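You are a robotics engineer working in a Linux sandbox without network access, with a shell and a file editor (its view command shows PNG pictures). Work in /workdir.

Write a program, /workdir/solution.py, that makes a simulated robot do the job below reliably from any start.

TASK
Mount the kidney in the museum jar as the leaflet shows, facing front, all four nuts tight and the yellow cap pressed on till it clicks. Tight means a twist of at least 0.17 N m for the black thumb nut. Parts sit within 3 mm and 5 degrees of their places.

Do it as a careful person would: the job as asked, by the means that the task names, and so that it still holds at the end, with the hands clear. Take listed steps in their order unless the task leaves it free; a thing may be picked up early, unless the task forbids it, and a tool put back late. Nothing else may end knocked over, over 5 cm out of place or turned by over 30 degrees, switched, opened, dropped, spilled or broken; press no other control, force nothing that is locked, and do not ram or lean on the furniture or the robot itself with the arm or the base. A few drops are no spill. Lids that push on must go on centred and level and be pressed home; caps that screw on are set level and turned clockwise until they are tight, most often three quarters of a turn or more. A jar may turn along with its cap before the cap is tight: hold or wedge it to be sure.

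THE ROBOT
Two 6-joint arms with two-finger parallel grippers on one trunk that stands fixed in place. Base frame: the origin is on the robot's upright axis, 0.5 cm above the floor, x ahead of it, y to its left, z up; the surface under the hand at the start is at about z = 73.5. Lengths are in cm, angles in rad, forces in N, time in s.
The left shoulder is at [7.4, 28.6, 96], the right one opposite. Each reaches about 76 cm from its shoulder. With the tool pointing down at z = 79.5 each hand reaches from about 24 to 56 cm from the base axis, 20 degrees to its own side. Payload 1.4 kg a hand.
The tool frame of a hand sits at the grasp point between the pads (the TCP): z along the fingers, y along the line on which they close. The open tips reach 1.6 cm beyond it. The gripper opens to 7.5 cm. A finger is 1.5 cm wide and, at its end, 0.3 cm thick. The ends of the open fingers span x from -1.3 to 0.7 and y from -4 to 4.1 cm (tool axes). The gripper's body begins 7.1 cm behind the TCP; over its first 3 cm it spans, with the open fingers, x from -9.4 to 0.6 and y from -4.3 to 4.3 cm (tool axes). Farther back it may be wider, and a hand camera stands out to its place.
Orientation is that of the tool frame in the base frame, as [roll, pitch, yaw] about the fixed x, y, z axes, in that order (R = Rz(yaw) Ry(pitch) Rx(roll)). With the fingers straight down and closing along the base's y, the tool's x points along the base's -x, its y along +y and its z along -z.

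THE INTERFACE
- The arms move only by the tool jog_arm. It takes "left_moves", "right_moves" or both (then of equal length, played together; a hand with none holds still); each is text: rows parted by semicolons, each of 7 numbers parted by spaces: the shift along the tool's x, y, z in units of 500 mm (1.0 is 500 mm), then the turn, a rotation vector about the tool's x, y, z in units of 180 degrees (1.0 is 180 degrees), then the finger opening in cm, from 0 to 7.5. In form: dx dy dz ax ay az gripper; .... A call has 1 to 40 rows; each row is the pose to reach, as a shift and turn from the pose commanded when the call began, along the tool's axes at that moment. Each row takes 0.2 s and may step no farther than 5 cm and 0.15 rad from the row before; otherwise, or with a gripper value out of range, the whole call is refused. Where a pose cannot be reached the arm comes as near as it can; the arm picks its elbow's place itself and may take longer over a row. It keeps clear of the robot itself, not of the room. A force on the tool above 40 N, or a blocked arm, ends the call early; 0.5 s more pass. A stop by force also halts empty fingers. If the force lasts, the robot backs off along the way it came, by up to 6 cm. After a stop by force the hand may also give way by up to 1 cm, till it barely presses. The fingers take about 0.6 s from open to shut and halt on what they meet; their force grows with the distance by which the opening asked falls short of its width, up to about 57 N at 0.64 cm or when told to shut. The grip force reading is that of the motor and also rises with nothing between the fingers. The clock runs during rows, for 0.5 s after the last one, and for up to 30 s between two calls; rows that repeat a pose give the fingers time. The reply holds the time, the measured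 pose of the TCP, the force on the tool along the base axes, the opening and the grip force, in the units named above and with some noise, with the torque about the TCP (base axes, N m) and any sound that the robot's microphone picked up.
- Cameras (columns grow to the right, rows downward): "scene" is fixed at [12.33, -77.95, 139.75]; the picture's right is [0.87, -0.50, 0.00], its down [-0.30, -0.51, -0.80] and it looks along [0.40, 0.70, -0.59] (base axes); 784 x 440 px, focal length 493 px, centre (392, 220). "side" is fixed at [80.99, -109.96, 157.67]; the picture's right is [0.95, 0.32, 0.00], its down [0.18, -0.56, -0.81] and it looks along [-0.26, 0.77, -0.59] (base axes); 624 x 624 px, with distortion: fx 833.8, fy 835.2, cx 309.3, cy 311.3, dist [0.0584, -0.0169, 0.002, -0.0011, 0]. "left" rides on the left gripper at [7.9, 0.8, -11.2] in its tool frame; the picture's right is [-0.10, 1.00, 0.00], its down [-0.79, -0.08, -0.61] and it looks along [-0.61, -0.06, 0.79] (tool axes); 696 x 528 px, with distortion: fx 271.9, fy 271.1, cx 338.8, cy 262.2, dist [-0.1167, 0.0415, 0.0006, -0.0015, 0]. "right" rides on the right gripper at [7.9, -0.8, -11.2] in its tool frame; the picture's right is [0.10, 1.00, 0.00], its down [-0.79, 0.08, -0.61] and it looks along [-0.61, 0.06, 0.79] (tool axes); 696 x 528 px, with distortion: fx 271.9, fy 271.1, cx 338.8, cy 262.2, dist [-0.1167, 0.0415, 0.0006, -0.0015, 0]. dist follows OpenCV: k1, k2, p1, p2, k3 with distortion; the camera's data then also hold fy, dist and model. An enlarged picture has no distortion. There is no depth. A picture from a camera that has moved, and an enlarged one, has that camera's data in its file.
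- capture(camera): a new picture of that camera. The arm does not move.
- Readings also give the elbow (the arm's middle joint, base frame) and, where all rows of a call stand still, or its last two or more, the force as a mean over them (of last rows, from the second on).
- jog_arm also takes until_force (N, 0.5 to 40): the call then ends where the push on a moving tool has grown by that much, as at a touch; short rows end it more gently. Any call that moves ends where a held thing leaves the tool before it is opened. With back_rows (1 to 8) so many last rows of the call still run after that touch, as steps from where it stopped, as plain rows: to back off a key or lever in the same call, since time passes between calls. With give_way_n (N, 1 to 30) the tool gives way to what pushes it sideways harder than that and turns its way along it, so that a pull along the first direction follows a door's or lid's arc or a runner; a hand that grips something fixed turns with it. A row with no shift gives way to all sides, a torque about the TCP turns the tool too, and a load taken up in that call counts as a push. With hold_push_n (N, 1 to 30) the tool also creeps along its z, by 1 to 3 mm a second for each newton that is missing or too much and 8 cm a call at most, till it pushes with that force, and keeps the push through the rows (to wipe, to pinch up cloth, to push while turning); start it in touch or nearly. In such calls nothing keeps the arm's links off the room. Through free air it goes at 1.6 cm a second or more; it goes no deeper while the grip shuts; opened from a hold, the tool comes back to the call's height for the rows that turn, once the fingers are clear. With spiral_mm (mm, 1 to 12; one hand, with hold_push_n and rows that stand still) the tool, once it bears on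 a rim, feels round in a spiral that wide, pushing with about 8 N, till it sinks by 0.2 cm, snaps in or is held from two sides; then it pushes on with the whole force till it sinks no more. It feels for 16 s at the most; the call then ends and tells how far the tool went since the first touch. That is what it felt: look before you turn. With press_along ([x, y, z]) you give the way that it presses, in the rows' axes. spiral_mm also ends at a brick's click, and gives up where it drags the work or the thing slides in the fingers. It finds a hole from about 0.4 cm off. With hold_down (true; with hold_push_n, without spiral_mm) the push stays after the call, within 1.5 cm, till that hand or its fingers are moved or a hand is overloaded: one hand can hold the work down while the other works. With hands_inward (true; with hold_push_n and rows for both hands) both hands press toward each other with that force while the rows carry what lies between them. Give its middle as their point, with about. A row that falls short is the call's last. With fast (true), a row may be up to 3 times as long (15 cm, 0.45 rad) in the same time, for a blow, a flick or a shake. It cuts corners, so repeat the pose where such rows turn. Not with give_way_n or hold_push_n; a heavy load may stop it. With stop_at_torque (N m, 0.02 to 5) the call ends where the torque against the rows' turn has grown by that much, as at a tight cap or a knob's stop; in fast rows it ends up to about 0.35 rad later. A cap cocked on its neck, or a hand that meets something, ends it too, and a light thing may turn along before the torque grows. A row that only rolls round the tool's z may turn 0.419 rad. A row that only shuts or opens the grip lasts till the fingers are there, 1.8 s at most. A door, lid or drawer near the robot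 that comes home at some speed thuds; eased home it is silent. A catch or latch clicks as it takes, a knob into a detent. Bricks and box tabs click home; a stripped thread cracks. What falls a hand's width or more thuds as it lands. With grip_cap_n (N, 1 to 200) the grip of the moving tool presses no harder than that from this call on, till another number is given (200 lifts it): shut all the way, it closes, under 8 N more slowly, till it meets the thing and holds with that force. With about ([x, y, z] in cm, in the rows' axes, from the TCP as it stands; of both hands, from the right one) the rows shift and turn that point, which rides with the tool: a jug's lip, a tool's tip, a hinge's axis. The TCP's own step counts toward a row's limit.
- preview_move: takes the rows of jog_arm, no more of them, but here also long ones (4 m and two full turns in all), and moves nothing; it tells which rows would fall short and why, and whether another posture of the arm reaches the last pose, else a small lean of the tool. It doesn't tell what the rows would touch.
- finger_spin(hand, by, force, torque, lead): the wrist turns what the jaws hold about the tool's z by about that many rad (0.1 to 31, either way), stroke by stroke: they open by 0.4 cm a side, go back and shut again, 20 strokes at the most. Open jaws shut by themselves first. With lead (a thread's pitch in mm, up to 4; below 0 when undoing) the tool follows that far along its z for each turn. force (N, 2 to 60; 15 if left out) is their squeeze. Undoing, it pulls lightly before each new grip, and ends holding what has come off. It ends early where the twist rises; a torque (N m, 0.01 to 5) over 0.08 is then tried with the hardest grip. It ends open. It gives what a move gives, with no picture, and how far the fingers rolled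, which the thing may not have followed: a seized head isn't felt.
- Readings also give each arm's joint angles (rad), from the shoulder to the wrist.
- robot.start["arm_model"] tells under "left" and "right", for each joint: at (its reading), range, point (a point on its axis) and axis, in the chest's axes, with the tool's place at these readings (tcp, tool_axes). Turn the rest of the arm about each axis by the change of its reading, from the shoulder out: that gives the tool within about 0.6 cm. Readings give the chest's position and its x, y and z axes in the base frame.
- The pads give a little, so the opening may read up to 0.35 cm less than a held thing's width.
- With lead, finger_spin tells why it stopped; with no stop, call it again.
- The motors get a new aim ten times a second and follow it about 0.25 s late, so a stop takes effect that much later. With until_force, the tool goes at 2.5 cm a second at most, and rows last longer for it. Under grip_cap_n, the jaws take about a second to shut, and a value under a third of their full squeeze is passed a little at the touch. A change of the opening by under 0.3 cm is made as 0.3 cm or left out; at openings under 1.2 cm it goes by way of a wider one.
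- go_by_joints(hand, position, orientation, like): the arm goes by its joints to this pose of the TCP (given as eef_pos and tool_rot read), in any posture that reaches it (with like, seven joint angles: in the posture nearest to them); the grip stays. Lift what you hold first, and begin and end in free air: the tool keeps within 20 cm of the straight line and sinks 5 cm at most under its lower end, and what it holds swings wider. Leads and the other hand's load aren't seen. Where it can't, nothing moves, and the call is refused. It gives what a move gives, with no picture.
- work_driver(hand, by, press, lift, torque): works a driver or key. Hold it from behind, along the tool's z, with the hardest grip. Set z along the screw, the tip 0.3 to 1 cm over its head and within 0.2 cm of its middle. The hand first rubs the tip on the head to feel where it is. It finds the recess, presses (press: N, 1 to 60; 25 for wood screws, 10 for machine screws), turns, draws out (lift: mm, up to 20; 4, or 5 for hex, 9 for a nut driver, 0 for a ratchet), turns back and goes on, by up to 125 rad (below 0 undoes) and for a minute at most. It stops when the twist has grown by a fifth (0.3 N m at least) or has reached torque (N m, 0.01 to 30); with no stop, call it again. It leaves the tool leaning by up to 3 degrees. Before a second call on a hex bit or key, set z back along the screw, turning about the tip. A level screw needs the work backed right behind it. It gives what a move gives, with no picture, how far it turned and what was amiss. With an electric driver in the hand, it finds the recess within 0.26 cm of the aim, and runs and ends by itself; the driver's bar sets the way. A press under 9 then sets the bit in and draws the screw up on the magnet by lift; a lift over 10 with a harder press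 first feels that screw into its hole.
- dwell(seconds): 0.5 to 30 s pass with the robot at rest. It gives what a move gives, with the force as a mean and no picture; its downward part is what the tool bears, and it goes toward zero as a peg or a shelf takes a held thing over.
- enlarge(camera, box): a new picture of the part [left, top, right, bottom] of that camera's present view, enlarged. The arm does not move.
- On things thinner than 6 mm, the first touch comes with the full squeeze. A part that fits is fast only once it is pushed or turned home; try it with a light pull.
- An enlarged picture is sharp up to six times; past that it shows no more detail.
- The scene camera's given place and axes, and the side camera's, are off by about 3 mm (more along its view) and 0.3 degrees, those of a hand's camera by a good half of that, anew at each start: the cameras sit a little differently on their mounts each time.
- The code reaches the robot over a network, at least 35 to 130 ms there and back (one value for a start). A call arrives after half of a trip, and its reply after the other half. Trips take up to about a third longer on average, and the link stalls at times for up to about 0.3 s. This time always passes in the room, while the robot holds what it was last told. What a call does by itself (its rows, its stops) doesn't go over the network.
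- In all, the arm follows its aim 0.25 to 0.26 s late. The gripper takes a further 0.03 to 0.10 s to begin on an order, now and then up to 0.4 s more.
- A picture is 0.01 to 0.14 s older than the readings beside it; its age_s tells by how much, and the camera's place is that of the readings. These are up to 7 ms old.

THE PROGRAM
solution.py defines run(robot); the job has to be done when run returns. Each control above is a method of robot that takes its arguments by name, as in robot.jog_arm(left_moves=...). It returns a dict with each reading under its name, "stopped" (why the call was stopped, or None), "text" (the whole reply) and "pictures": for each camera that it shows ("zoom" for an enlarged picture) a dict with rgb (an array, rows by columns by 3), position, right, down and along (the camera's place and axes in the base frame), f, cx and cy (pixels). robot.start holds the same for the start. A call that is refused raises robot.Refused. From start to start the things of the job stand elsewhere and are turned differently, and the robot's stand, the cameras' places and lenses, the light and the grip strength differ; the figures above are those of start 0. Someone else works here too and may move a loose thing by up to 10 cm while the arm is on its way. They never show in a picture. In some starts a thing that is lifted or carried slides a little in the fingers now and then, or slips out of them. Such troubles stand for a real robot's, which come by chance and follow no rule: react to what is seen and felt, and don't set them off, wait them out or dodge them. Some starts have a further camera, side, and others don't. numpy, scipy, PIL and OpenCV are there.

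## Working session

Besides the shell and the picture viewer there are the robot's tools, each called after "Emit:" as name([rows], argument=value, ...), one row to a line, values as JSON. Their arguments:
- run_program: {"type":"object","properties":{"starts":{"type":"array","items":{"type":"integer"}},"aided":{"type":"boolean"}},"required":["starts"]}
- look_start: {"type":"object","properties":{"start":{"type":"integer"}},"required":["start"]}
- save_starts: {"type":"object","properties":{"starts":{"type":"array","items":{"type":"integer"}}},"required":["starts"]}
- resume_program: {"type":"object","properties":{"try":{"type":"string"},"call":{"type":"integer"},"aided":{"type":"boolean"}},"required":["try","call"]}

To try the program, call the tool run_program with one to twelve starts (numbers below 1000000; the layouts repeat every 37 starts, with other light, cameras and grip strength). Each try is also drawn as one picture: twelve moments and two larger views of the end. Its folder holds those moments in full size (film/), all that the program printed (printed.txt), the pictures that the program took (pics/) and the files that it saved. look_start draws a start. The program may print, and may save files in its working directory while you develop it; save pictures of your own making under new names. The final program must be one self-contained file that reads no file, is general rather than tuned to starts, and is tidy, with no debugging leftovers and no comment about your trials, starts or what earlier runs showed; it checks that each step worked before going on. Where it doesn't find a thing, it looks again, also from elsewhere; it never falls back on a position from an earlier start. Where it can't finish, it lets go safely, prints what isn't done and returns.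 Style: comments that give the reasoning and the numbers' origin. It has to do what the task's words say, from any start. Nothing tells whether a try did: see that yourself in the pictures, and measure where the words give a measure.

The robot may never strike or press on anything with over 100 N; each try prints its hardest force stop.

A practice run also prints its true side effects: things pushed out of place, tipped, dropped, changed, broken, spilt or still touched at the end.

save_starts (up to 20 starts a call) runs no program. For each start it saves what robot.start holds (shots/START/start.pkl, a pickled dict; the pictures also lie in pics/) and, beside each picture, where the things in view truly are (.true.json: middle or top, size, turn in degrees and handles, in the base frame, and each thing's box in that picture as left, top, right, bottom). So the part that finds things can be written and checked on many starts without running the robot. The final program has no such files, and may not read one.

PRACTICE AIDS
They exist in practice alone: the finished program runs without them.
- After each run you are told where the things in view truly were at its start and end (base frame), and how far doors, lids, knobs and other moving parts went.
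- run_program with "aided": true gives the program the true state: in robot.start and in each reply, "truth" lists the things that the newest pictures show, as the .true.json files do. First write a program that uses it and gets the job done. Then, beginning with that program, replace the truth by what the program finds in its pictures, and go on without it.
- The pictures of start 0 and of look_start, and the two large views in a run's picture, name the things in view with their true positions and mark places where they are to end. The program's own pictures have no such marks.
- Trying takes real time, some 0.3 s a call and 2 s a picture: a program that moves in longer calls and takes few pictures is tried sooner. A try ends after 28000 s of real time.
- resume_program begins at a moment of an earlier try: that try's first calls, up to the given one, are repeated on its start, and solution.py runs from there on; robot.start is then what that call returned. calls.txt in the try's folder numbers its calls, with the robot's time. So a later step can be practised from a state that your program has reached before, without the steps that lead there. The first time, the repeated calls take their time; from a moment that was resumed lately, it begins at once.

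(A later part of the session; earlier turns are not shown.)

```bash
cd /workdir && cat p/7_slide.py p/8_job.py
```

```text
# ---------------------------------------------------------------------------
# Sliding things on the table. The wrists bend too little to take the sheets
# from any side, so the holder, and at times the jar, is turned toward the arm
# first, and afterwards put back.
# ---------------------------------------------------------------------------

def slid(T, steps):
    """A pose on the table after steps of x, y and yaw."""
    x, y, yaw = np.moveaxis(steps, -1, 0)
    return shift(x, y) @ T @ turn("z", yaw)


def slide_between(A, B):
    return np.concatenate([(B - A)[..., :2, 3], wrap(yaw_of(B) - yaw_of(A))[..., None]], -1)


ARC = np.array([1, 1, 7])      # weighs such a step: a turn counts as its arc at the edge of the holder or jar


class Slider(Handler):
    def __init__(self, robot):
        super().__init__(robot)
        self.homes = {}        # where the things that get slid have to end
        self.sliding = None    # the one that is being slid just now

    def handles(self, thing):
        """The ways to hold a thing for sliding it: grips, its width there, and the shift from which the fingers come."""
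        if thing is self.jar:      # across the flange
            places = [((-8.2, 0), (-5.2, 0), 13.65)]
        else:                      # across a front block; aslant, or with the next block, the hand clears the kidney
            places = [((-6.38, y), (-3.62, front), 2.6) for y, front in ((-3.4, -3.4), (-0.83, -4), (-2.73, -4))]
        for a, b, z in places:
            for left, right in np.array([(a, b), (b, a)]) * [[[1, 1]], [[-1, 1]]]:
                x, y = right - left
                way = shift(*(left + right) / 2, z) @ turn("z", np.arctan2(x, -y))
                approach = shift(z=2) if thing is self.jar else way @ shift(-2, 0, 1.2) @ inv(way)
                yield way @ leaning(0, np.arange(22, 62, 3) * DEG), np.hypot(x, y), approach

    def space(self, thing, poses):
        """For each of some poses of a thing, its clearance from the other things."""
        points = apply(poses, thing.shape.points)
        return np.min([box_distance(apply(inv(t.pose), points), t.shape.boxes).min(-1)
                       for t in self.things if t.known and thing not in t.chain()], 0)

    def plan_slide(self, thing, goals, merits):
        """The step to the best of some goals that a hand can slide a thing to, with that arm and its hold."""
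        steps, family, options = slide_between(thing.pose, goals), self.family(thing), []
        for grips, width, approach in self.handles(thing):
            for arm in self.arms:
                at_first = np.min([self.comfort(arm, thing.pose @ T @ grips, width + 0.7, [thing])
                                   for T in (np.eye(4), approach)], 0)
                usable = grips[at_first > 0.4]
                at_last = arm.solve(goals[:, None] @ usable)[1]
                options += [(merits[i] + 0.1 * min(ease.max(), at_first.max(), 3), steps[i], arm,
                             usable[ease > self.EASY], width, approach)
                            for i, ease in enumerate(at_last) if (ease > self.EASY).any()]
        for _, step, arm, usable, width, approach in sorted(options, key=lambda option: -option[0]):
            path = slid(thing.pose, np.linspace(step, 0, 5))
            space = self.space(thing, path)
            if space.min() < min(space[-1] - 0.01, 1.0):
                continue
            ease = self.comfort(arm, thing.pose @ usable, width + 0.7, [thing])
            for T in path[0] @ approach, *path:
                left = ease > 0.4
                ease[left] = np.minimum(ease[left], self.comfort(arm, T @ usable[left], width + 0.7, family, 0.5))
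            if ease.max() > 0.4:
                return step, arm, usable[ease.argmax()], width, approach
        return None

    def drag(self, arm, thing, width, step):
        """Shut the fingers on a thing and move it by a step. The soft arm has to be told ahead of where it is."""
        start, on_tool = thing.pose, inv(arm.pose) @ thing.pose
        length, told, riding = norm(step * ARC), 0, on_tool

        def gone(T):
            return (slide_between(start, T) * ARC) @ unit(step * ARC)

        self.pinch(arm, thing, width, 50)
        for second_go in False, True:
            if second_go:          # the grip yields by up to 10 degrees: see by how much, and make up for it
                thing.loosen(on_table(0.5, 0.08))
                self.look(self.eyes(arm)[::-1], self.family(thing))
                riding = inv(arm.pose) @ thing.pose
            # A lead of 2.5 cm is more than twice what the jar takes: then the thing is up against something.
            while gone(thing.pose) < length - 0.2 and told < gone(arm.pose @ on_tool) + 2.5:
                stride = np.clip(length - gone(thing.pose), 0.25, 0.6)
                T = slid(start, step * (told + stride) / length) @ inv(on_tool)
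                if arm.solve(T)[1] < 0.05:
                    break
                told += stride
                arm.kick(T)
                thing.value = inv(self.table.pose) @ slid(start, slide_between(start, arm.pose @ riding))
                log('slide %.1f %.1f of %.1f' % (told, gone(thing.pose), length), short(inv(start) @ arm.pose @ on_tool), arm.width, arm.torque)

    def slide(self, thing, step, arm, grip, width, approach):
        """Go to a thing, slide it by a step, let go and see where it has got to."""
        family = self.family(thing)
        arm.fingers(width + 0.7)
        self.travel(arm, thing.pose @ approach @ grip, slid(thing.pose, np.linspace(0, step, 3)) @ grip)
        arm.settle(thing.pose @ approach @ grip, within=0.2)
        self.confirm(thing, [arm.camera], family)
        for share in 1, 0.5, 0:
            T = shift(*approach[:3, 3] * share) @ grip
            arm.glide(thing.pose @ T, 0.5)
            self.look([arm.camera], family)
            arm.settle(thing.pose @ T, within=0.12, tries=4)
        self.sliding = thing
        self.drag(arm, thing, width, step)
        arm.glide(arm.pose)
        arm.fingers(width + 0.6)
        arm.glide(thing.pose @ approach @ inv(thing.pose) @ arm.pose, 0.7)
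        thing.loosen(on_table(0.4, 0.05))
        self.confirm(thing, self.eyes(arm), family)
        self.sliding = None

    def slide_to_best(self, thing, goals, merit):
        """Slide a thing till none of the goals has much more merit than where it stands."""
        merits = merit(goals)
        for _ in range(4):
            better = merits > merit(thing.pose) + 0.7
            plan = better.any() and self.plan_slide(thing, goals[better], merits[better])
            log('plan', thing.name, merit(thing.pose), merits.max(), plan and (plan[0] * [1, 1, 57.3], plan[1].side, short(plan[2])))
            if not plan:
                break
            self.slide(thing, *plan)

    def round_home(self, thing, distance, angle):
        """Poses within these limits of where a thing stood. The jar is only turned: held by
        its top, it would tip sooner than slide."""
        x, y, _ = slide_between(self.homes[thing], thing.pose)
        places = ([x], [y]) if thing is self.jar else [np.linspace(-distance, distance, 9)] * 2
        steps = grid(*places, np.arange(-angle, angle + 1, 4) * DEG)
        return slid(self.homes[thing], steps[(norm(steps[:, :2]) <= distance) | (thing is self.jar)])

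    def bring_in_reach(self, thing, ease_at, distance, angle):
        """Move a thing, as little as will do and within these limits, to where the work on it is easy."""
        def merit(poses):
            ease, step = ease_at(poses), slide_between(self.homes[thing], poses)
            too_far = (abs(step[..., 2]) / DEG - angle).clip(0, None)
            return 2.5 * np.tanh(ease.clip(0, None) / 1.2) + ease.clip(None, 0) - 0.1 * norm(step * ARC) - 0.3 * too_far
        self.slide_to_best(thing, self.round_home(thing, distance, angle), merit)

    def far(self, thing, poses):
        """Things may end 5 cm and 30 degrees from where they stood: the share of that which poses take up."""
        step = slide_between(self.homes[thing], poses)
        return np.maximum(norm(step[..., :2]) / 5, abs(step[..., 2]) / (30 * DEG))

    def put_back(self, thing):
        if self.far(thing, thing.pose) > 0.6:
            self.slide_to_best(thing, self.round_home(thing, 4, 24), lambda poses: -2 * self.far(thing, poses))
        if self.far(thing, thing.pose) > 0.92:
            raise Trouble(f"I can't get the {thing.name} back to its place")


# ---------------------------------------------------------------------------
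# The job.
# ---------------------------------------------------------------------------

class Job(Slider):
    NUT_GRIP = 1.1         # the pads' height on a nut: the fingertips then clear the lid by 3 mm
    NUT_OPENING = 3.6
    # A nut is tight from 0.17 N m. Friction and noise add up to 0.1 to the reading; the jar turns along at 0.6.
    TIGHT = 0.34

    def __init__(self, robot):
        super().__init__(robot)
        self.snapped = False

    # -- How each part is held and where it goes ------------------------------

    def sheet_fitting(self, sheet):
        """By the top edge, where the hand keeps clear of the kidney and of the jar's studs. There is no
        room to open the fingers inside the jar, so the sheet slides the last bit down its groove alone."""
        x, heading, lean = grid((-4.3, -3.3, -1.5, 1.5, 3.3, 4.3), (0, np.pi), np.arange(30, 88, 3) * DEG).T
        grips, hand = shift(x, 0, SHEET_HEIGHT - 0.45) @ leaning(heading, lean), hand_balls(1.1)
        seat, free = shift(0, REAR_GROOVE if sheet is self.plate else FRONT_GROOVE, JAR_FLOOR), 2.0
        tools = shift(z=free) @ seat @ grips
        room = np.minimum(box_distance(apply(tools, hand[:, :3]), self.jar.shape.boxes),
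                          box_distance(apply(grips, hand[:, :3]), sheet.shape.boxes)) - hand[:, 3]
        room = np.c_[room, hand_shape(1.1).distance(apply(inv(tools), self.jar.shape.points)) + 0.1]
        return Fitting([sheet], grips[room.min(1) > 0.1], 0.45, 50, seat[None], grid(both(5.1), [0], [0]),
                       FLANGE_TOP - JAR_FLOOR, free)

    def gasket_fitting(self):
        """Across the middle of a long side. On its rest the fingertips can reach past it."""
        y, heading, lean = grid(both(4.05), [0, np.pi], np.arange(15, 56, 2.5) * DEG).T
        z = max(GASKET_THICKNESS, PAD_HEIGHT - (self.gasket.pose - self.table.pose)[2, 3])
        return Fitting([self.gasket], shift(0, y, z) @ leaning(heading, lean), 2.5, 15,
                       shift(z=FLANGE_TOP) @ turn("z", [0, np.pi]), np.c_[STUDS, np.zeros(4)], STUD_TOP - FLANGE_TOP, 0.3)

    def lid_fitting(self):
        """By the neck."""
        z = FLANGE_TOP + GASKET_THICKNESS
        return Fitting([self.lid], round_grips(2.0), 2.0, 45,
                       shift(z=z) @ turn("z", [0, np.pi]), np.c_[STUDS, np.zeros(4)], STUD_TOP - z, 0)

    def nut_fitting(self, stud):
        loose = [nut for nut in self.nuts if nut.placed and nut.parent is not self.jar]
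        return Fitting(loose, round_grips(1.0), NUT_WIDTH, 30, shift(*stud, LID_TOP) @ ANY_TURN, np.zeros((1, 3)),
                       STUD_TOP - LID_TOP, THREAD_START, THREAD_START)

    def cap_fitting(self):
        seat = shift(*self.lid.value[:2, 3], LID_TOP - LID_THICKNESS + NECK_TOP - CAP_DEPTH)
        return Fitting([self.cap], round_grips(1.0), 2.7, 15, seat @ ANY_TURN, np.zeros((1, 3)),
                       CAP_DEPTH, 0.3, CAP_SNAP)

    # -- Making the work reachable ---------------------------------------------

    def nearer_arm(self, thing):
        return min(self.arms, key=lambda arm: norm((arm.shoulder.pose - thing.pose)[:3, 3]))

    def jar_ease(self, fittings):
        """A function that gives, for poses of the jar, the least ease in fitting any of these parts."""
        tasks = []
        for fitting in fittings:
            ease, arm, thing, _ = self.best_grip(fitting)
            if ease < self.EASY:
                arm = self.nearer_arm(thing)
            if ease > self.EASY or thing.parent is not self.holder:
                taking = self.ease_of_taking(arm, thing, fitting)
                fitting = replace(fitting, grips=fitting.grips[taking > min(taking.max() - 0.4, self.EASY)])
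            tasks.append((arm, fitting))
        return lambda poses: np.min([self.ease_at_jar(arm, fitting, poses).max(-1) for arm, fitting in tasks], 0)

    def turn_jar_for_sheets(self):
        ease_at = self.jar_ease(map(self.sheet_fitting, self.family(self.holder)[1:]))
        if ease_at(self.jar.pose) < self.EASY:
            self.bring_in_reach(self.jar, ease_at, 0, 40)

    def turn_jar_for_closing(self):
        """With the lid on, the jar can't be held by its flange any more: this is how it will end."""
        ease_at = self.jar_ease([self.gasket_fitting(), self.lid_fitting()])
        if ease_at(self.jar.pose) < self.EASY or self.far(self.jar, self.jar.pose) > 0.8:
            self.bring_in_reach(self.jar, ease_at, 0, 20)

    def turn_holder(self):
        """Turn the holder so that the nearer arm can take its sheets with grips that also do at the jar."""
        arm, tools = self.nearer_arm(self.holder), []
        for sheet in self.family(self.holder)[1:]:
            fitting = self.sheet_fitting(sheet)
            at_jar = self.ease_at_jar(arm, fitting, self.jar.pose)
            grips = fitting.grips[at_jar > min(at_jar.max() - 0.3, self.EASY)]
            tools.append(shift(z=[[0], [self.RISE]]) @ sheet.value @ grips)

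        def ease_at(poses):
            return np.min([arm.solve(poses[..., None, None, :, :] @ t)[1].min(-2).max(-1) for t in tools], 0)
        self.bring_in_reach(self.holder, ease_at, 8, 84)

    def draw_lid(self, inward):
        """Where the lid's neck lies too far out, draw it 3 cm nearer with the fingertips on its glass."""
        spot = 3.8 * inward @ self.lid.pose[:3, :3] + [0, 0, LID_THICKNESS]
        arm, tool = self.point_at(self.lid, spot, 7)
        arm.kick(tool, [0, 0, -3])
        for way in np.linspace(0, 3, 7):
            arm.kick(shift(*way * inward) @ tool, 5 * inward * (way > 0) - [0, 0, 7])
            log('draw', way, (arm.pose - tool)[:3, 3], arm.force)
        self.lid.value = shift(*(arm.pose - tool)[:2, 3] / 2) @ self.lid.value
        self.lid.loosen(on_table(1, 0.08))
        self.withdraw(arm)
        self.confirm(self.lid, self.eyes(arm), [self.lid])

    # -- The steps. Each can be begun anew after a mishap. -----------------------

    def find_fingers(self):
        for arm in self.arms:
            arm.find_fingers()

    def find_all(self):
        """Find what stands on the table. Where someone else has moved a thing, that is its place from now on."""
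        before = {thing: thing.pose for thing in self.homes if thing is not self.sliding}
        things = [self.gasket, self.holder, self.jar, self.lid, self.cap, *self.nuts]
        self.survey([thing for thing in things if thing.parent is self.table or not thing.placed])
        for thing in self.holder, self.jar:
            if thing not in self.homes or thing in before and norm((thing.pose - before[thing])[:2, 3]) > 2.5:
                self.homes[thing] = thing.pose
        self.sliding = None

    def fit(self, fitting):
        """Bring a part to its seat, unless one is there already, and check that it sits."""
        def sitting():
            seat = fitting.seats[0][:3, 3]
            return [t for t in self.family(self.jar) if t.name == name and norm((t.value[:3, 3] - seat)[:2]) < 1]

        name = (fitting.things + self.nuts)[0].name
        if not sitting():
            arm = next((arm for arm in self.arms if arm.held), None) or self.fetch(fitting)
            self.place(arm, fitting)
        for thing in sitting():
            step = min((gap(seat, thing.value) for seat in fitting.seats), key=lambda step: abs(step[5]))
            if norm(step[:2]) < 0.25 and step[2] < fitting.rest + 0.15 and norm(step[3:5]) < 4 * DEG:
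                return thing
        raise Trouble(f"the {name} doesn't sit right")

    def fit_sheet(self, sheet):
        if not sheet.known:
            raise Trouble(f"the {sheet.name} has fallen, and can't be taken up lying flat")
        fitting = self.sheet_fitting(sheet)
        if sheet.parent is self.holder and self.best_grip(fitting)[0] < self.EASY:
            self.turn_jar_for_sheets()
            if self.best_grip(fitting)[0] < self.EASY:
                self.turn_holder()
        self.fit(fitting)

    def fit_lid(self):
        for _ in range(2):
            arm = self.nearer_arm(self.lid)
            if self.lid.parent is self.table and self.ease_of_taking(arm, self.lid, self.lid_fitting()).max() < 1.2:
                self.draw_lid(np.r_[unit((arm.shoulder.pose - self.lid.pose)[:2, 3]), 0])
        self.fit(self.lid_fitting())

    def round_nut(self, nut, headings, lean):
        return shift(*nut.pose[:3, 3] + [0, 0, self.NUT_GRIP]) @ leaning(headings, lean)

    def plan_stroke(self, nut):
        """The wrists can't point straight down at the jar's top. A hand turns a nut by swinging round it,
        leaning; this finds the arm, lean and clockwise headings of the longest such stroke."""
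        headings = np.arange(168, -169, -8) * DEG
        raised = shift(z=LID_TOP + THREAD_START - nut.value[2, 3])
        options = []
        for arm in self.arms:
            for lean in np.arange(20, 57, 4) * DEG:
                ease = self.comfort(arm, raised @ self.round_nut(nut, headings, lean), self.NUT_OPENING, [nut], THREAD_START)
                runs = np.split(headings, np.flatnonzero(np.r_[True, ease[1:] < 0.5]))
                options.append((arm, lean, max(runs, key=len)[1:]))
        arm, lean, headings = max(options, key=lambda option: len(option[2]) - 4 * abs(option[1] - 35 * DEG))
        if len(headings) < 4:
            raise Trouble("neither hand can turn the nut")
        return arm, lean, headings

    def gap_under(self, nut, arm):
        """By sight, how far a nut still is from the lid."""
        around = apply(nut.pose, grid(both(3), both(3), (-1.5, 2)))
        self.confirm(nut, self.eyes(arm), self.family(self.jar), around)
        log('gap %.3f' % (nut.value[2, 3] - LID_TOP))
        return nut.value[2, 3] - LID_TOP

    def run_down(self, nut, arm, lean, headings):
        """Turn a nut down to the lid with a grip so light that the fingers slip when it gets there."""
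        force, idle = 14, 0
        per_stroke = PITCH * np.ptp(headings) / (2 * np.pi)
        left = self.gap_under(nut, arm)
        while left > 0.012:
            count = int(np.clip(left / per_stroke, 1, 6))
            nut.value = shift(z=-min(left, count * per_stroke) / 2) @ nut.value
            nut.loosen([0.01, 0.01, count * per_stroke / 2, 0.01, 0.01, 0])
            for _ in range(count):
                poses = self.round_nut(nut, headings, lean)
                postures = arm.solve(poses)[0]
                arm.settle(poses[0], within=0.15, tries=3)
                self.pinch(arm, nut, NUT_WIDTH, force)
                arm.follow(postures, 7)
                arm.fingers(self.NUT_OPENING)
                arm.follow(postures[::-1], 7)
            before, left = left, self.gap_under(nut, arm)
            if before - left < 0.4 * count * per_stroke:
                if left < 0.04:
                    return
                force, idle = force + 8, idle + 1
                if idle == 4:
                    raise Trouble("the nut doesn't go down its thread")

    def tighten(self, nut, arm, lean, headings):
        """With the hardest grip, turn on in small steps till the twist is there twice in a row. It shows
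        in the torque reading and, at 9 N m a rad, in how far the soft wrist stays behind its command."""
        for _ in range(int(2 * np.pi / np.ptp(headings)) + 1):
            poses = self.round_nut(nut, headings, lean)
            postures, twists = arm.solve(poses)[0], [0]
            arm.settle(poses[0], within=0.12)
            self.pinch(arm, nut, NUT_WIDTH, 200)
            while len(twists) < len(postures) and min(twists[-2:]) < self.TIGHT:
                arm.play([postures[len(twists)] + arm.trim] * 4)
                twists.append(min(arm.torque[2], 9 * (jacobian(arm.q) @ (arm.q - postures[len(twists)]))[5]))
                log('twist %.2f' % twists[-1], arm.torque[2], arm.width)
            arm.fingers(self.NUT_OPENING)
            self.jar.loosen(on_table(0.1, 0.02))
            if min(twists[-2:]) >= self.TIGHT:
                break
            arm.follow(postures[len(twists) - 1::-1])
            before = self.jar.pose
            self.gap_under(nut, arm)
            if abs(gap(before, self.jar.pose)[5]) > 5 * DEG:
                raise Trouble("the jar turns along with the nut")
        else:
            raise Trouble("the nut doesn't get tight")
        nut.loosen([0, 0, 0.02, 0, 0, 0])
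        if self.gap_under(nut, arm) > 0.06:
            raise Trouble("the nut jams above the lid")

    def fit_nut(self, stud):
        nut = self.fit(self.nut_fitting(stud))
        arm, lean, headings = self.plan_stroke(nut)
        log('stroke', arm.side, lean / DEG, headings[[0, -1]] / DEG)
        poses = self.round_nut(nut, headings, lean)
        arm.fingers(self.NUT_OPENING)
        self.travel(arm, shift(z=2) @ poses[len(poses) // 2], poses)
        self.gap_under(nut, arm)
        poses = self.round_nut(nut, headings[len(headings) // 2::-1], lean)
        arm.settle(shift(z=1.3) @ poses[0], within=0.15)
        arm.glide(poses[0])
        arm.follow(arm.solve(poses)[0])
        self.run_down(nut, arm, lean, headings)
        self.tighten(nut, arm, lean, headings)
        self.withdraw(arm)

    def press(self, thing, spot, most):
        """Press down on a spot, harder and harder till something snaps or the force is at its most.
        Returns the arm, and whether it snapped."""
        arm, tool = self.point_at(thing, spot, most)
        self.heard, force = "", 0
        while force < most and not re.search("snap|click", self.heard) and norm((tool - arm.pose)[:2, 3]) < 0.8:
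            force += 2
            arm.kick(tool, [0, 0, -force])
            log('press', force, gap(tool, arm.pose)[:3], arm.force)
        arm.glide(shift(z=0.3) @ tool)
        self.withdraw(arm)
        return arm, bool(re.search("snap|click", self.heard))

    def fit_cap(self):
        fitting = self.cap_fitting()
        self.fit(fitting)
        # Push fits take up to about 25 N.
        arm, snapped = self.press(self.cap, (0, 0, CAP_HEIGHT), 32)
        self.snapped |= snapped
        self.cap.loosen([0.03, 0.03, 0.1, 0.02, 0.02, 0])
        self.inspect(arm, self.cap, fitting.seats[0], fitting)
        if self.offset(self.cap, fitting.seats[0])[2] > CAP_SNAP * (0.8 if self.snapped else 0.3):
            raise Trouble("the cap hasn't clicked home")

    def finish(self):
        for arm in self.arms:
            self.park(arm)

    def steps(self):
        yield "finding the fingertips", self.find_fingers
        yield "finding the parts", self.find_all
        yield "the blue plate in the rear groove", lambda: self.fit_sheet(self.plate)
        yield "the kidney mount in the front groove", lambda: self.fit_sheet(self.mount)
        yield "putting the holder back", lambda: self.put_back(self.holder)
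        yield "turning the jar for its lid", self.turn_jar_for_closing
        yield "the gasket on the jar", lambda: self.fit(self.gasket_fitting())
        yield "the lid on the gasket", self.fit_lid
        for number, stud in enumerate(STUDS, 1):
            yield f"nut {number} on and tight", lambda stud=stud: self.fit_nut(stud)
        yield "the cap pressed on", self.fit_cap
        yield "clearing the hands", self.finish

    # -- Mishaps -----------------------------------------------------------------

    def trace(self, thing, arm):
        """Look whether a part that has slipped out lies on its seat or back where it came from."""
        last = thing.pose
        thing.placed = False
        for parent, T in self.landings:
            if norm((parent.pose @ T - last)[:2, 3]) < 2:
                saved = self.belief.save()
                thing.put(parent, T, on_table(0.6, 0 if thing.round else 0.06) if parent is self.table else self.slip(thing))
                if found(self.look(self.eyes(arm), self.group(thing))[thing]):
                    return
                self.belief.restore(saved)

    def recover(self):
        """Get the hands out from among the things, and find out anew where everything is."""
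        self.on_reply(self.robot.dwell(seconds=1.5))
        for arm in self.arms:
            thing = arm.held
            if thing and arm.width < 0.08:
                arm.held = None
                arm.fingers(4.5)
                self.trace(thing, arm)
            elif thing:
                thing.loosen(2 * self.slip(thing))
            elif arm.opening < arm.width - 0.1:
                arm.fingers(min(arm.width + 1.2, 7.5))
            if self.room(arm, arm.q, ignoring=[self.other(arm)]) < 2:
                self.withdraw(arm)
        self.find_all()

    def attempt(self, step):
        """Do a step, beginning it anew after a mishap. Tells whether it got done."""
        for tries in range(5):
            try:
                if tries:
                    self.recover()
                step()
                return True
            except (Trouble, self.robot.Refused) as trouble:
                print(f"Mishap: {trouble}")
        return False

    def set_down(self, arm):
        """Put a held part back where it came from, and let go."""
        if arm.held:
            parent, T = self.landings[0]
            tool = parent.pose @ T @ inv(arm.held.value)
            self.travel(arm, shift(z=self.RISE) @ tool)
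            arm.settle(shift(z=self.RISE) @ tool)
            arm.glide(tool, 0.7)
            arm.held.put(parent, T, self.slip(arm.held))
            arm.held = None
        arm.fingers(min(arm.width + 1.2, 7.5))
        self.withdraw(arm)

    def give_up(self):
        for action in self.set_down, self.park:
            for arm in self.arms:
                try:
                    action(arm)
                except (Trouble, self.robot.Refused) as trouble:
                    print(f"Mishap: {trouble}")


def run(robot):
    job = Job(robot)
    steps = list(job.steps())
    for done, (_, step) in enumerate(steps):
        if not job.attempt(step):
            job.give_up()
            print("Not done: " + "; ".join(name for name, _ in steps[done:]))
            return
    print("The kidney is mounted and the jar is closed.")
```

```bash
cd /workdir && cat p/9_dev.py t1.py t2.py mk pl L m; cat src/ed.py; ls; ls runs | tail -20; ls src
```

```text
# ===== development harness (not part of the final program) =====
import time, pickle, sys, traceback, json
np.set_printoptions(precision=2, suppress=True, linewidth=200)
DEV = dict(calls=0, pics=0, t0=time.time(), n=0, bench=None, truth={}, clock=0, save=True)
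LOGF = open('log.txt', 'a')


def log(*a):
    print('[%d %.0fs]' % (DEV['calls'], time.time() - DEV['t0']), *a, file=LOGF, flush=True)


def short(T):
    e = Rotation.from_matrix(T[:3, :3]).as_euler('xyz') / DEG
    return '(%.2f %.2f %.2f | %.1f %.1f %.1f)' % (*T[:3, 3], *e)


class Spy:
    def __init__(s, robot, start=None):
        s.r = robot; s.start = start or robot.start; s.Refused = getattr(robot, 'Refused', None)

    def __getattr__(s, name):
        f = getattr(s.r, name)

        def g(**kw):
            DEV['calls'] += 1
            r = f(**kw)
            DEV['clock'] = r.get('clock', DEV['clock'])
            if 'left_width' in r: DEV['last'] = r
            if name in ('enlarge', 'capture'): DEV['pics'] += 1
            if r.get('truth'): DEV['truth'] = r['truth']
            extra = [l for l in r['text'].split('\n') if l and not l.startswith(('clock', 'left_', 'right_', 'chest', 'left joints allow', 'right joints allow'))]
            if r['stopped'] or (extra and name not in ('enlarge', 'capture')): log('  <', name, r['stopped'], extra)
            return r
        return g


_observe = Belief.observe


def observe(self, views, things):
    before = {t: t.value for t in things}; t0 = time.time()
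    if isinstance(things[0], Tool):
        fits = _observe(self, views, things); log('fingers', np.array(fits[things[0]]), views[0].camera.value[:3, 3]); return fits
    if DEV['save']:
        pickle.dump((state(DEV['bench']), [pack(v) for v in views], [self.frames.index(t) for t in things]), open('s%03d.pkl' % (DEV['n'] + 1), 'wb'))
    fits = _observe(self, views, things)
    t1 = time.time() - t0; DEV['n'] += 1; per = []
    for v in views:
        im = v.rgb[:, :, ::-1].copy(); s = []
        for t in things:
            o = Outline(v, t)
            if len(o.points) >= 12:
                o.search(10); m = o.matches(); s.append('%.2f' % (m @ o.weight / o.weight.sum()))
                for p, k in zip(o.pixels, m): cv2.circle(im, tuple(int(x * 8) for x in p), 7, (0, 255, 0) if k > .4 else (255, 0, 255), -1, cv2.LINE_AA, 3)
            else: s.append('-')
        per.append(v.camera.name[0] + ':' + '/'.join(s))
        if DEV['save']: cv2.imwrite('o%03d_%s.jpg' % (DEV['n'], v.camera.name[0]), im, [cv2.IMWRITE_JPEG_QUALITY, 88])
    log('o%03d' % DEV['n'], '%.1fs' % t1, ' '.join(per), '; '.join('%s %s d%.2f' % (t.name[:6], short(t.value), norm(gap(before[t], t.value)[:3])) for t in things))
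    return fits


Belief.observe = observe
_trouble = Trouble.__init__


def trouble_init(s, *a):
    Exception.__init__(s, *a); log('TROUBLE', *a)


Trouble.__init__ = trouble_init


def pack(v):
    return dict(cam=v.camera.name, f=v.f, cx=v.centre[0] + .5, cy=v.centre[1] + .5, jpg=cv2.imencode('.jpg', v.rgb[:, :, ::-1], [cv2.IMWRITE_JPEG_QUALITY, 96, cv2.IMWRITE_JPEG_SAMPLING_FACTOR, cv2.IMWRITE_JPEG_SAMPLING_FACTOR_444])[1])


_bench = Bench.__init__


def bench_init(s, robot):
    _bench(s, robot if isinstance(robot, Spy) else Spy(robot)); DEV['bench'] = s; DEV['last'] = robot.start


Bench.__init__ = bench_init
_guesses = guesses


def guesses(views, kind, table, centre):
    DEV['g'] = DEV.get('g', 0) + 1; t0 = time.time()
    if DEV['save']: pickle.dump((state(DEV['bench']), [pack(v) for v in views], kind), open('g%02d_%s.pkl' % (DEV['g'], kind), 'wb'))
    r = _guesses(views, kind, table, centre)
    log('guess %.1fs' % (time.time() - t0), kind, ' '.join('%s(%.0f %.0f)' % (c.name[0], *p[:2]) for c, p, y in r[:7]))
    return r


def checkpoint(b, name):
    pickle.dump(state(b), open('cp_%s.pkl' % name, 'wb')); log('CHECKPOINT', name)


def state(b):
    F = b.belief.frames; ix = lambda f: None if f is None else F.index(f)
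    st = dict(calls=DEV['calls'], n=DEV['n'], cov=b.belief.covariance, frames=[(f.value, ix(f.parent), f.placed) for f in F],
              arms=[(a.told, a.trim, a.opening, ix(a.held), a.tool.slack) for a in b.arms],
              start={k: ({c: {**p, 'rgb': np.zeros(p['rgb'].shape[:2] + (0,))} for c, p in v.items()} if k == 'pictures' else v) for k, v in b.robot.start.items()},
              last={k: v for k, v in DEV['last'].items() if k != 'pictures'},
              homes={ix(t): T for t, T in getattr(b, 'homes', {}).items()})
    return st


def revive(robot, st):
    if isinstance(st, str): st = pickle.load(open(st, 'rb'))
    b = [c for c in (globals().get("Job"), globals().get("Handler"), Bench) if c][0](Spy(robot, st['start'])); F = b.belief.frames
    b.on_reply(st['last']); DEV['last'] = st['last']
    b.belief.covariance = st['cov']
    for f, (v, p, k) in zip(F, st['frames']): f.value, f.parent, f.placed = v, None if p is None else F[p], k
    for a, (told, trim, o, h, q) in zip(b.arms, st['arms']): a.told, a.trim, a.opening, a.held, a.tool.slack = told, trim, o, None if h is None else F[h], q if np.ndim(q) == 0 else 0
    b.homes = {F[i]: T for i, T in st['homes'].items()}
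    DEV['calls'], DEV['n'] = st['calls'], st['n']
    return b



_attempt = Job.attempt


def attempt(s, step):
    DEV['step'] = DEV.get('step', -1) + 1
    log('===== STEP', DEV['step'], list(s.steps())[DEV['step']][0], 'clock', DEV['clock'])
    if DEV['step'] > 1: checkpoint(s, '%02d' % DEV['step'])
    return _attempt(s, step)


Job.attempt = attempt


def part(robot, first, last, cp=None):
    b = revive(robot, cp) if cp else Job(robot); DEV['step'] = first - 1
    for name, step in list(b.steps())[first:last + 1]:
        if not b.attempt(step): print('FAILED', name); break
    return b

def run(robot):
    part(robot,0,7)
def run(robot):
    b=revive(robot,'/workdir/runs/030_start0/cp_02.pkl')
    _k=Arm.kick
    def kick(s,T,force=(0,0,0)):
        r=_k(s,T,force); log('kick',(apply(inv(b.holder.pose)@s.pose,[PAD])-apply(inv(b.holder.pose)@T,[PAD]))[0],r*1e3,s.trim*1e3,s.solve(T)[1]); return r
    Arm.kick=kick
    _p=Job.pinch
    def pinch(s,arm,thing,w,f):
        for o in (3.7,3.3,3.0,2.7):
            arm.fingers(o); log('W',o,arm.width,apply(inv(b.holder.pose)@arm.pose,[PAD]))
            st=s.belief.save(); thing.loosen(on_table(.3,.03)); s.look(s.eyes(arm),s.family(thing),apply(arm.pose,grid(both(2),both(2),(-1,2)))); s.belief.restore(st)
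        raise Trouble('x')
    Job.pinch=pinch
    try: b.turn_holder()
    except Trouble: pass
#!/bin/bash
cat /workdir/p/[1-9]*.py $1 > /workdir/solution.py
#!/bin/bash
export OMP_NUM_THREADS=1; cd /workdir; (timeout 560 python3 src/plan.py $(seq 0 18) > /tmp/a.txt 2>&1 & timeout 560 python3 src/plan.py $(seq 19 36) > /tmp/b.txt 2>&1; wait); cat /tmp/a.txt /tmp/b.txt | sed 's/(0.0 *-\?0)//g'
#!/bin/bash
# usage: L run.start from-pattern [exclude-regex] [width]
d=$(ls -d /workdir/runs/${1/./*_start}); sed -n "/$2/,\$p" $d/log.txt | grep -Ev "CHECKPOINT|${3:-xxxxx}" | sed 's/  */ /g' | cut -c1-${4:-170}
#!/usr/bin/env python3
import sys,glob,cv2,numpy as np
# usage: m run cols width pattern...
run=glob.glob('/workdir/runs/'+sys.argv[1].replace('.','*_start')if'.'in sys.argv[1] else '/workdir/runs/%s_*'%sys.argv[1])[0]
cols,w=int(sys.argv[2]),int(sys.argv[3]); fs=[f for p in sys.argv[4:] for f in sorted(glob.glob(run+'/'+p+'*')) if f.endswith(('jpg','png'))]
h=int(w*524/696); o=[]
for f in fs:
    im=cv2.imread(f)
    if f.endswith(('_l.jpg','_r.jpg')): im=im[::-1,::-1]
    s=min(w/im.shape[1],h/im.shape[0]); im=cv2.resize(im,None,fx=s,fy=s,interpolation=cv2.INTER_AREA)[:h,:w]
    c=np.zeros((h,w,3),np.uint8); c[:im.shape[0],:im.shape[1]]=im; cv2.putText(c,f.split('/')[-1][:-4],(4,16),0,0.5,(0,255,255),1); o.append(c)
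while len(o)%cols: o.append(o[0]*0)
cv2.imwrite('/workdir/v/m.jpg',np.vstack([np.hstack(o[i:i+cols]) for i in range(0,len(o),cols)]),[cv2.IMWRITE_JPEG_QUALITY,90])

def sub(f,a,b):
    f='/workdir/p/'+f; s=open(f).read(); assert s.count(a)==1,(f,a,s.count(a)); open(f,'w').write(s.replace(a,b))
def between(f,a,b,new):
    f='/workdir/p/'+f; s=open(f).read(); i=s.index(a); j=s.index(b,i) if b else len(s); open(f,'w').write(s[:i]+new+s[j:])
L
__pycache__
m
mk
p
pics
pl
runs
shots
solution.py
src
start0
t1.py
t2.py
t3.py
t4.py
v
026_start13
026_start20
027_start14
027_start20
028_start0
028_start14
029_start0
030_start0
030_start14
031_start0
032_start0
033_start0
034_start0
035_start0
036_start0
036_start10
036_start28
036_start5
036_start8
036_start9
arm1.py
d.py
dev.py
e1.py
e10.py
e11.py
e12.py
e13.py
e2.py
e3.py
e4.py
e5.py
e6.py
e7.py
e8.py
e9.py
ed.py
feas.py
fing.py
geo1.py
geo2.py
kin0.py
lay.py
plan.py
pr.py
vis0.py
```

View /workdir/start0/pics/000_side.png

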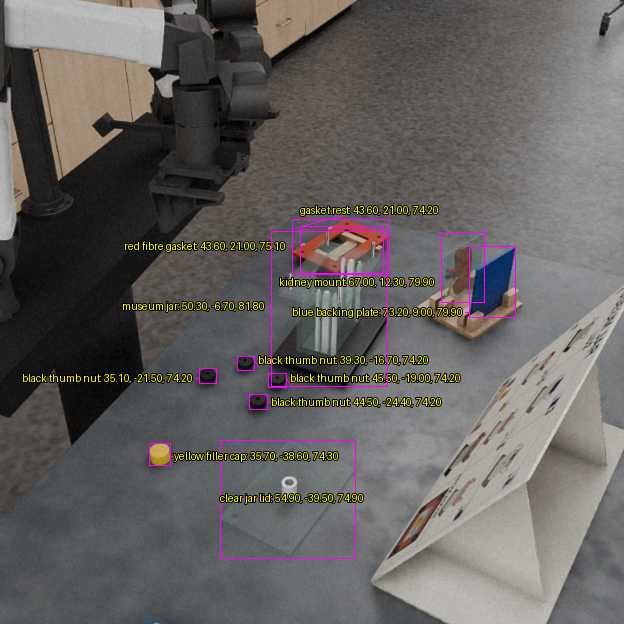

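```bash
cd /workdir && ./L 036.9 'STEP 2' 'guess' 200 | head -90; ls runs/036_start9 | head -20; cat src/plan.py
```

```text
[44 77s] ===== STEP 2 the blue plate in the rear groove clock 40.2
[44 79s] plan holder -20.94200609142628 1.8325920344317694 (array([ 0., 0., 52.]), 'left', '(-5.64 -2.97 3.13 | -180.0 55.0 -139.0)')
[48 86s] o010 0.9s l:0.83/0.95/0.81 holder (62.40 26.96 -0.00 | 0.0 0.0 -106.0) d0.12; blue p (-0.01 3.60 0.78 | 0.0 0.0 0.0) d0.00; kidney (0.01 -2.42 0.78 | 1.5 -0.0 0.0) d0.00
[51 88s] o011 0.3s l:0.82/0.82/0.86 holder (62.40 26.97 -0.00 | 0.0 -0.0 -106.0) d0.01; blue p (-0.01 3.60 0.78 | 0.0 0.0 0.1) d0.00; kidney (0.01 -2.42 0.78 | 1.5 -0.0 0.0) d0.00
[57 95s] o012 0.4s l:0.85/0.96/0.85 holder (62.40 26.97 -0.00 | 0.0 -0.0 -106.0) d0.00; blue p (-0.01 3.60 0.78 | 0.0 0.0 0.1) d0.00; kidney (0.01 -2.41 0.78 | 1.5 -0.0 0.0) d0.00
[62 99s] o013 0.3s l:0.83/0.94/0.84 holder (62.41 26.97 -0.00 | 0.0 -0.0 -106.0) d0.01; blue p (-0.01 3.60 0.78 | 0.0 0.0 0.1) d0.00; kidney (0.01 -2.41 0.78 | 1.6 -0.0 0.0) d0.00
[65 102s] slide 0.6 0.6 of 6.4 (0.03 -0.01 0.01 | 0.3 0.1 4.7) 4.2 [-0.17 0.24 -0.32]
[66 103s] slide 1.2 1.1 of 6.4 (0.18 0.02 -0.02 | 0.2 0.0 9.2) 4.2 [ 0.18 0.18 -0.05]
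[67 104s] slide 1.8 1.7 of 6.4 (0.20 0.03 -0.04 | 0.2 -0.1 14.0) 4.2 [0.25 0.07 0.01]
[68 106s] slide 2.4 2.3 of 6.4 (0.14 -0.02 -0.02 | 0.2 -0.1 18.7) 4.2 [0.36 0.07 0.02]
[69 107s] slide 3.0 2.9 of 6.4 (0.41 -0.14 -0.04 | 0.2 -0.2 23.3) 4.2 [ 0.32 -0.23 -0.05]
[70 108s] slide 3.6 3.4 of 6.4 (0.41 -0.01 -0.04 | 0.2 -0.1 28.2) 4.2 [ 0.01 -0.21 -0.08]
[71 109s] slide 4.2 4.0 of 6.4 (0.65 0.09 -0.05 | 0.3 -0.1 32.7) 4.2 [ 0.21 0.15 -0.15]
[72 110s] slide 4.8 4.6 of 6.4 (0.55 0.06 -0.01 | 0.3 -0.2 37.6) 4.2 [ 0.13 -0.13 -0.12]
[73 111s] slide 5.4 5.1 of 6.4 (0.81 0.04 -0.04 | 0.4 -0.2 42.1) 4.2 [ 0.08 0.04 -0.18]
[74 112s] slide 6.0 5.7 of 6.4 (0.91 0.08 -0.01 | 0.5 -0.2 46.8) 4.2 [ 0.01 -0.08 -0.19]
[75 113s] slide 6.6 6.3 of 6.4 (1.02 0.15 0.02 | 0.1 -0.2 51.9) 4.2 [ 0.22 -0.02 -0.16]
[79 117s] o014 0.8s s:0.90/0.83/0.67 r:0.88/0.65/0.71 l:0.84/0.92/0.71 holder (62.34 25.76 -0.00 | -0.0 -0.0 -54.6) d0.19; blue p (0.00 3.60 0.78 | -0.1 0.0 0.1) d0.01; kidney (0.01 -2.41 0.78 | 1.5 -
[86 124s] o015 0.9s l:0.80/0.96/0.71 r:0.89/0.72/0.69 s:0.91/0.85/0.65 holder (62.42 25.76 0.00 | -0.0 -0.0 -54.6) d0.08; blue p (0.00 3.60 0.78 | -0.1 0.0 0.1) d0.00; kidney (0.01 -2.40 0.78 | 1.6 -0
[86 124s] plan holder 1.8318386680948366 1.8325920344317694 False
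[86 124s] grip left 1.8583284790504129 (-5.30 0.00 10.86 | 180.0 81.0 180.0)
[91 130s] o016 0.5s l:0.83/0.90/0.45 holder (62.44 25.78 -0.00 | -0.0 -0.0 -54.6) d0.03; blue p (0.00 3.60 0.78 | -0.1 0.0 0.1) d0.00; kidney (0.00 -2.40 0.78 | 1.6 -0.0 0.1) d0.00
[95 133s] o017 0.6s l:0.78/0.80/0.40 holder (62.44 25.78 -0.00 | -0.0 -0.0 -54.6) d0.01; blue p (0.00 3.60 0.78 | -0.1 0.0 0.0) d0.00; kidney (0.00 -2.40 0.78 | 1.6 -0.0 0.1) d0.00
[98 136s] shut 0.4
[110 152s] o018 0.7s l:0.84/0.75 r:0.93/0.71 s:0.95/0.89 blue p (9.95 0.04 6.87 | -179.1 -81.1 179.2) d0.09; jar (59.68 2.42 0.00 | 0.0 0.0 -87.6) d0.13
[110 152s] inspect [-0.19 -0.14 12.6 -0.18 0.19 0.13] doubt 0.019
[117 159s] o019 0.7s l:0.84/0.77 r:0.94/0.71 s:0.95/0.87 blue p (9.95 0.04 6.85 | -178.9 -81.0 179.0) d0.03; jar (59.68 2.41 0.00 | 0.0 0.0 -87.6) d0.01
[117 159s] inspect [-0.12 0.01 11.98 -0.23 0.05 0.2 ] doubt 0.015
[120 162s] lower 11.45 [-0.07 0.01 10.92 -0.28 0.19 0.41]
[121 163s] lower 11.10 [-0.2 -0.01 10.71 -0.18 0.25 -0.02]
[122 164s] lower 10.75 [-0.05 -0.15 9.93 -0.59 0.26 0.19]
[123 165s] lower 10.40 [-0.03 -0.07 9.82 -0.36 0.06 0.15]
[124 166s] lower 9.20 [-0.06 -0.01 8.77 -0.12 0.09 0.08]
[125 167s] lower 8.00 [-0.04 -0.12 7.61 -0.36 0.1 0.08]
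[126 168s] lower 6.80 [-0.06 0.07 6.88 0.1 0.06 0.08]
[127 169s] lower 5.60 [ 0.15 0.02 6.98 0.38 -0.58 -0.14]
[128 171s] rub [-0. -0. 7. 0.55 -0.16 -0.1 ]
[129 172s] rub [-0.04 -0.05 6.94 -0. 0.1 0.05]
[130 173s] rub [ 0. 0.04 6.93 -0.05 -0.04 0.18]
[131 174s] rub [ 0.01 0.05 6.94 0.09 -0.07 0.16]
[132 175s] rub [ 0.01 0.06 6.97 0.19 -0.08 0.16]
[145 189s] o020 1.3s l:0.84/0.74 r:0.93/0.72 s:0.94/0.88 blue p (9.94 0.03 6.85 | -178.8 -81.1 178.8) d0.02; jar (59.67 2.41 0.00 | -0.0 0.0 -87.6) d0.01
[145 189s] inspect [ 0.02 -0.06 11.52 -0.39 0.07 0.17] doubt 0.016
[151 196s] o021 1.0s l:0.86/0.78 r:0.94/0.72 s:0.94/0.87 blue p (9.95 0.03 6.86 | -178.7 -81.1 178.8) d0.02; jar (59.67 2.41 0.00 | -0.0 -0.0 -87.6) d0.00
[151 196s] inspect [ 0.01 -0.07 12.11 0.09 0.06 -0.09] doubt 0.015
[154 199s] lower 11.45 [-0.03 -0.11 11.49 -0.19 0.08 -0.08]
[155 200s] lower 11.10 [-0.06 -0.16 11.25 -0.29 0.1 -0.06]
[156 201s] lower 10.75 [ 0.1 -0.2 10.82 -0.24 0.08 -0.23]
[157 202s] lower 10.40 [-0.11 -0.07 10.36 -0.17 0.08 -0. ]
[158 203s] lower 9.20 [-0.03 -0.16 9.12 -0.26 0.14 -0.07]
[159 204s] lower 8.00 [-0.04 -0.08 8.32 -0.11 0.11 -0.05]
[160 205s] rub [ 0.05 -0.14 8.05 -0.54 0.25 -0. ]
[161 205s] lower 6.80 [ 0.06 -0.1 6.92 -0.19 -0.14 -0.13]
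[162 207s] lower 5.60 [ 0.07 0.06 6.91 0.26 -0.26 -0.08]
[163 208s] rub [-0.16 -0.11 6.87 0.25 0.35 0.06]
[164 209s] rub [ 0.03 -0.1 6.87 -0.2 0.16 0.09]
[165 210s] rub [-0.24 -0. 6.86 -0.24 0.16 0.13]
[166 211s] rub [ 0.04 -0.09 6.81 -0.46 0.35 0.29]
[172 217s] o022 0.7s l:0.86/0.77 r:0.95/0.73 s:0.95/0.88 blue p (9.95 0.03 6.87 | -178.6 -81.1 178.7) d0.01; jar (59.66 2.41 0.00 | -0.0 -0.0 -87.6) d0.01
[172 217s] inspect [-0.02 -0.05 12. -0.09 0.26 0.05] doubt 0.016
[177 222s] lower 11.45 [ 0.05 0.04 11.75 0.19 -0.02 -0.07]
[178 223s] rub [-0.14 -0.17 11.65 -0.49 0.27 0.17]
[179 224s] lower 11.10 [-0.01 -0.04 11.36 0.02 -0.06 -0.15]
[180 225s] rub [-0.1 -0.11 11.21 -0.48 0.26 0.04]
[181 226s] lower 10.75 [ 0.03 -0.02 10.77 -0.02 -0.12 -0.15]
[182 226s] lower 10.40 [ 0.04 -0.04 10.31 -0.25 -0.02 0.16]
[183 227s] lower 9.20 [ 0.05 0.03 9.23 0.03 -0.13 0.1 ]
[184 228s] lower 8.00 [ 0.07 -0.03 8.2 -0.24 -0.02 0.07]
[185 229s] lower 6.80 [-0. -0.03 7. -0.17 -0.1 -0.05]
[186 231s] lower 5.60 [ 0.03 0.13 7.05 -0.28 -0.32 0.19]
[187 232s] rub [-0. -0.06 6.89 -0.08 -0.04 0.09]
[188 232s] rub [-0.1 -0.05 6.91 -0.14 0.15 -0.11]
[189 233s] rub [-0.01 0. 6.9 -0.12 0.06 0.18]
[196 241s] o023 0.8s l:0.84/0.78 r:0.95/0.73 s:0.95/0.88 blue p (9.95 0.02 6.86 | -178.8 -81.1 178.7) d0.01; jar (59.65 2.42 0.00 | -0.0 -0.0 -87.6) d0.01
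[196 241s] inspect [ 0.02 0.04 11.98 -0.12 -0.02 0.02] doubt 0.015
[200 245s] lower 11.45 [-0.07 0.1 11.59 0.24 -0.12 -0. ]
[201 246s] lower 11.10 [-0.02 0.09 11.2 0.19 0.03 0.05]
[202 247s] lower 10.75 [-0.08 -0.05 10.81 -0.18 0.12 0.07]
[203 248s] lower 10.40 [-0.03 0.02 10.47 -0.01 -0.14 0.02]
[204 249s] lower 9.20 [ 0.17 -0.05 9.29 -0.14 -0.13 -0.14]
[205 250s] lower 8.00 [-0.03 -0.05 7.57 -0.4 -0.04 0.18]
[206 251s] lower 6.80 [-0.03 0.03 6.95 -0.02 0.02 0.07]
[207 253s] lower 5.60 [ 0.07 0.04 7. 0.03 -0.38 -0.12]
[208 254s] rub [-0.14 0.08 7.08 0.03 0.18 0.14]
[209 255s] rub [-0.11 0.03 6.89 -0.27 0.12 0.33]
[210 256s] rub [-0.09 0.05 6.91 -0.25 0.06 0.37]
[211 258s] rub [-0.09 -0.09 6.8 -0.2 0.14 0.17]
[212 259s] rub [-0.16 -0.06 6.77 -0.29 0.17 0.21]
[222 271s] o024 1.7s l:0.85/0.78 r:0.94/0.72 s:0.94/0.88 blue p (9.96 0.03 6.85 | -178.6 -81.2 178.7) d0.02; jar (59.65 2.42 0.00 | -0.0 -0.0 -87.6) d0.00
[222 271s] inspect [-0.05 0.07 12.12 0.18 0.11 0.1 ] doubt 0.015
calls.txt
cp_02.pkl
film
film.png
g01_gasket.pkl
g02_holder.pkl
g03_jar.pkl
g04_lid.pkl
g05_cap.pkl
g06_nut.pkl
g07_nut.pkl
g08_nut.pkl
g09_nut.pkl
log.txt
o001_l.jpg
o001_r.jpg
o001_s.jpg
o002_l.jpg
o002_r.jpg
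o002_s.jpg
exec(open('/workdir/src/d.py').read())
if len(sys.argv)>3: LOGF=open('/dev/null','w')
rng=np.random.default_rng(0)
def fake(self,thing,step,arm,grip,w,ap):
    thing.value=slid(thing.value,step+rng.normal(size=3)*[.25,.25,.02]); out.append('%s%s%.0f'%(thing.name[0]+arm.side[0],'+-'[int(grip[0,3]<0)]+'%.1f:'%w,np.arccos(-grip[2,2])/DEG))
Slider.slide=fake
def off(b,t): s=gap(b.homes[t],t.pose); return '(%.1f %3.0f)'%(norm(s[:2]),s[5]/DEG)
def fit(b,f):
    e,a,t,g=b.best_grip(f)
    if e<=.1: out.append('FAIL')
    else:
        f1=replace(f,grips=g[None]); out.append('%s%.0f:%.1f/%.1f'%(a.side[0],np.arccos(-g[2,2])/DEG,b.ease_of_taking(a,t,f1)[0],b.ease_at_jar(a,f1,b.jar.pose)[0]))
    t.put(b.jar,shift(z=f.rest)@f.seats[0],np.zeros(6)); return t
for k in map(int,sys.argv[1:]):
    b=ideal(k); b.homes={t:t.pose for t in (b.jar,b.holder)}; out=['%2d'%k]; t0=time.time()
    b.fit=lambda f: fit(b,f)
    out.append('H'); b.fit_sheet(b.plate); b.fit_sheet(b.mount); out.append(off(b,b.holder))
    try: b.put_back(b.holder)
    except Trouble: out.append('FAIL')
    out.append(off(b,b.holder)); out.append('J'+off(b,b.jar)); b.turn_jar_for_closing(); out.append(off(b,b.jar)); fit(b,b.gasket_fitting()); fit(b,b.lid_fitting()); out.append('|')
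    if os.environ.get('Q'): print(' '.join(out),'%.0fs'%(time.time()-t0),flush=True); continue
    for s in STUDS:
        n=fit(b,b.nut_fitting(s)); out[-1]=out[-1].split(':')[0]
        try: a,l,h=b.plan_stroke(n); out[-1]+='%s%.0f'%(a.side[0].upper(),np.ptp(h)/DEG)
        except Trouble: out.append('FAIL')
        n.value=shift(z=-.48)@n.value
    fit(b,b.cap_fitting())
    print(' '.join(out),'%.0fs'%(time.time()-t0),flush=True)
```

```bash
cd /workdir && ls runs/036_start9/film runs/036_start9/pics | head -30; cat runs/036_start9/printed.txt | head -40; sed -n 120,135p runs/036_start9/calls.txt | cut -c1-300; ./m 036.9 3 520 o019 o020
```

```text
runs/036_start9/film:
00_0s.png
01_53s.png
02_88s.png
03_143s.png
04_221s.png
05_303s.png
06_463s.png
07_604s.png
08_744s.png
09_917s.png
10_1073s.png
11_1303s.png

runs/036_start9/pics:
000_left.json
000_left.png
000_right.json
000_right.png
000_scene.json
000_scene.png
000_side.json
000_side.png
001_zoom.json
001_zoom.png
002_zoom.json
002_zoom.png
007_zoom.json
007_zoom.png
008_zoom.json
Mishap: the blue plate won't go down
Mishap: the blue plate won't go down
Mishap: the blue plate won't go down
Mishap: the blue plate won't go down
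Mishap: the blue plate won't go down
FAILED the blue plate in the rear groove
120 127.9 s jog_arm
121 128.9 s jog_arm
122 129.9 s jog_arm
123 130.9 s jog_arm
124 131.9 s jog_arm
125 132.9 s jog_arm
126 134.0 s jog_arm
127 135.0 s jog_arm
128 136.0 s jog_arm
129 137.0 s jog_arm
130 138.1 s jog_arm
131 139.1 s jog_arm
132 140.1 s jog_arm
133 141.9 s jog_arm
134 143.0 s jog_arm
135 144.0 s jog_arm
```

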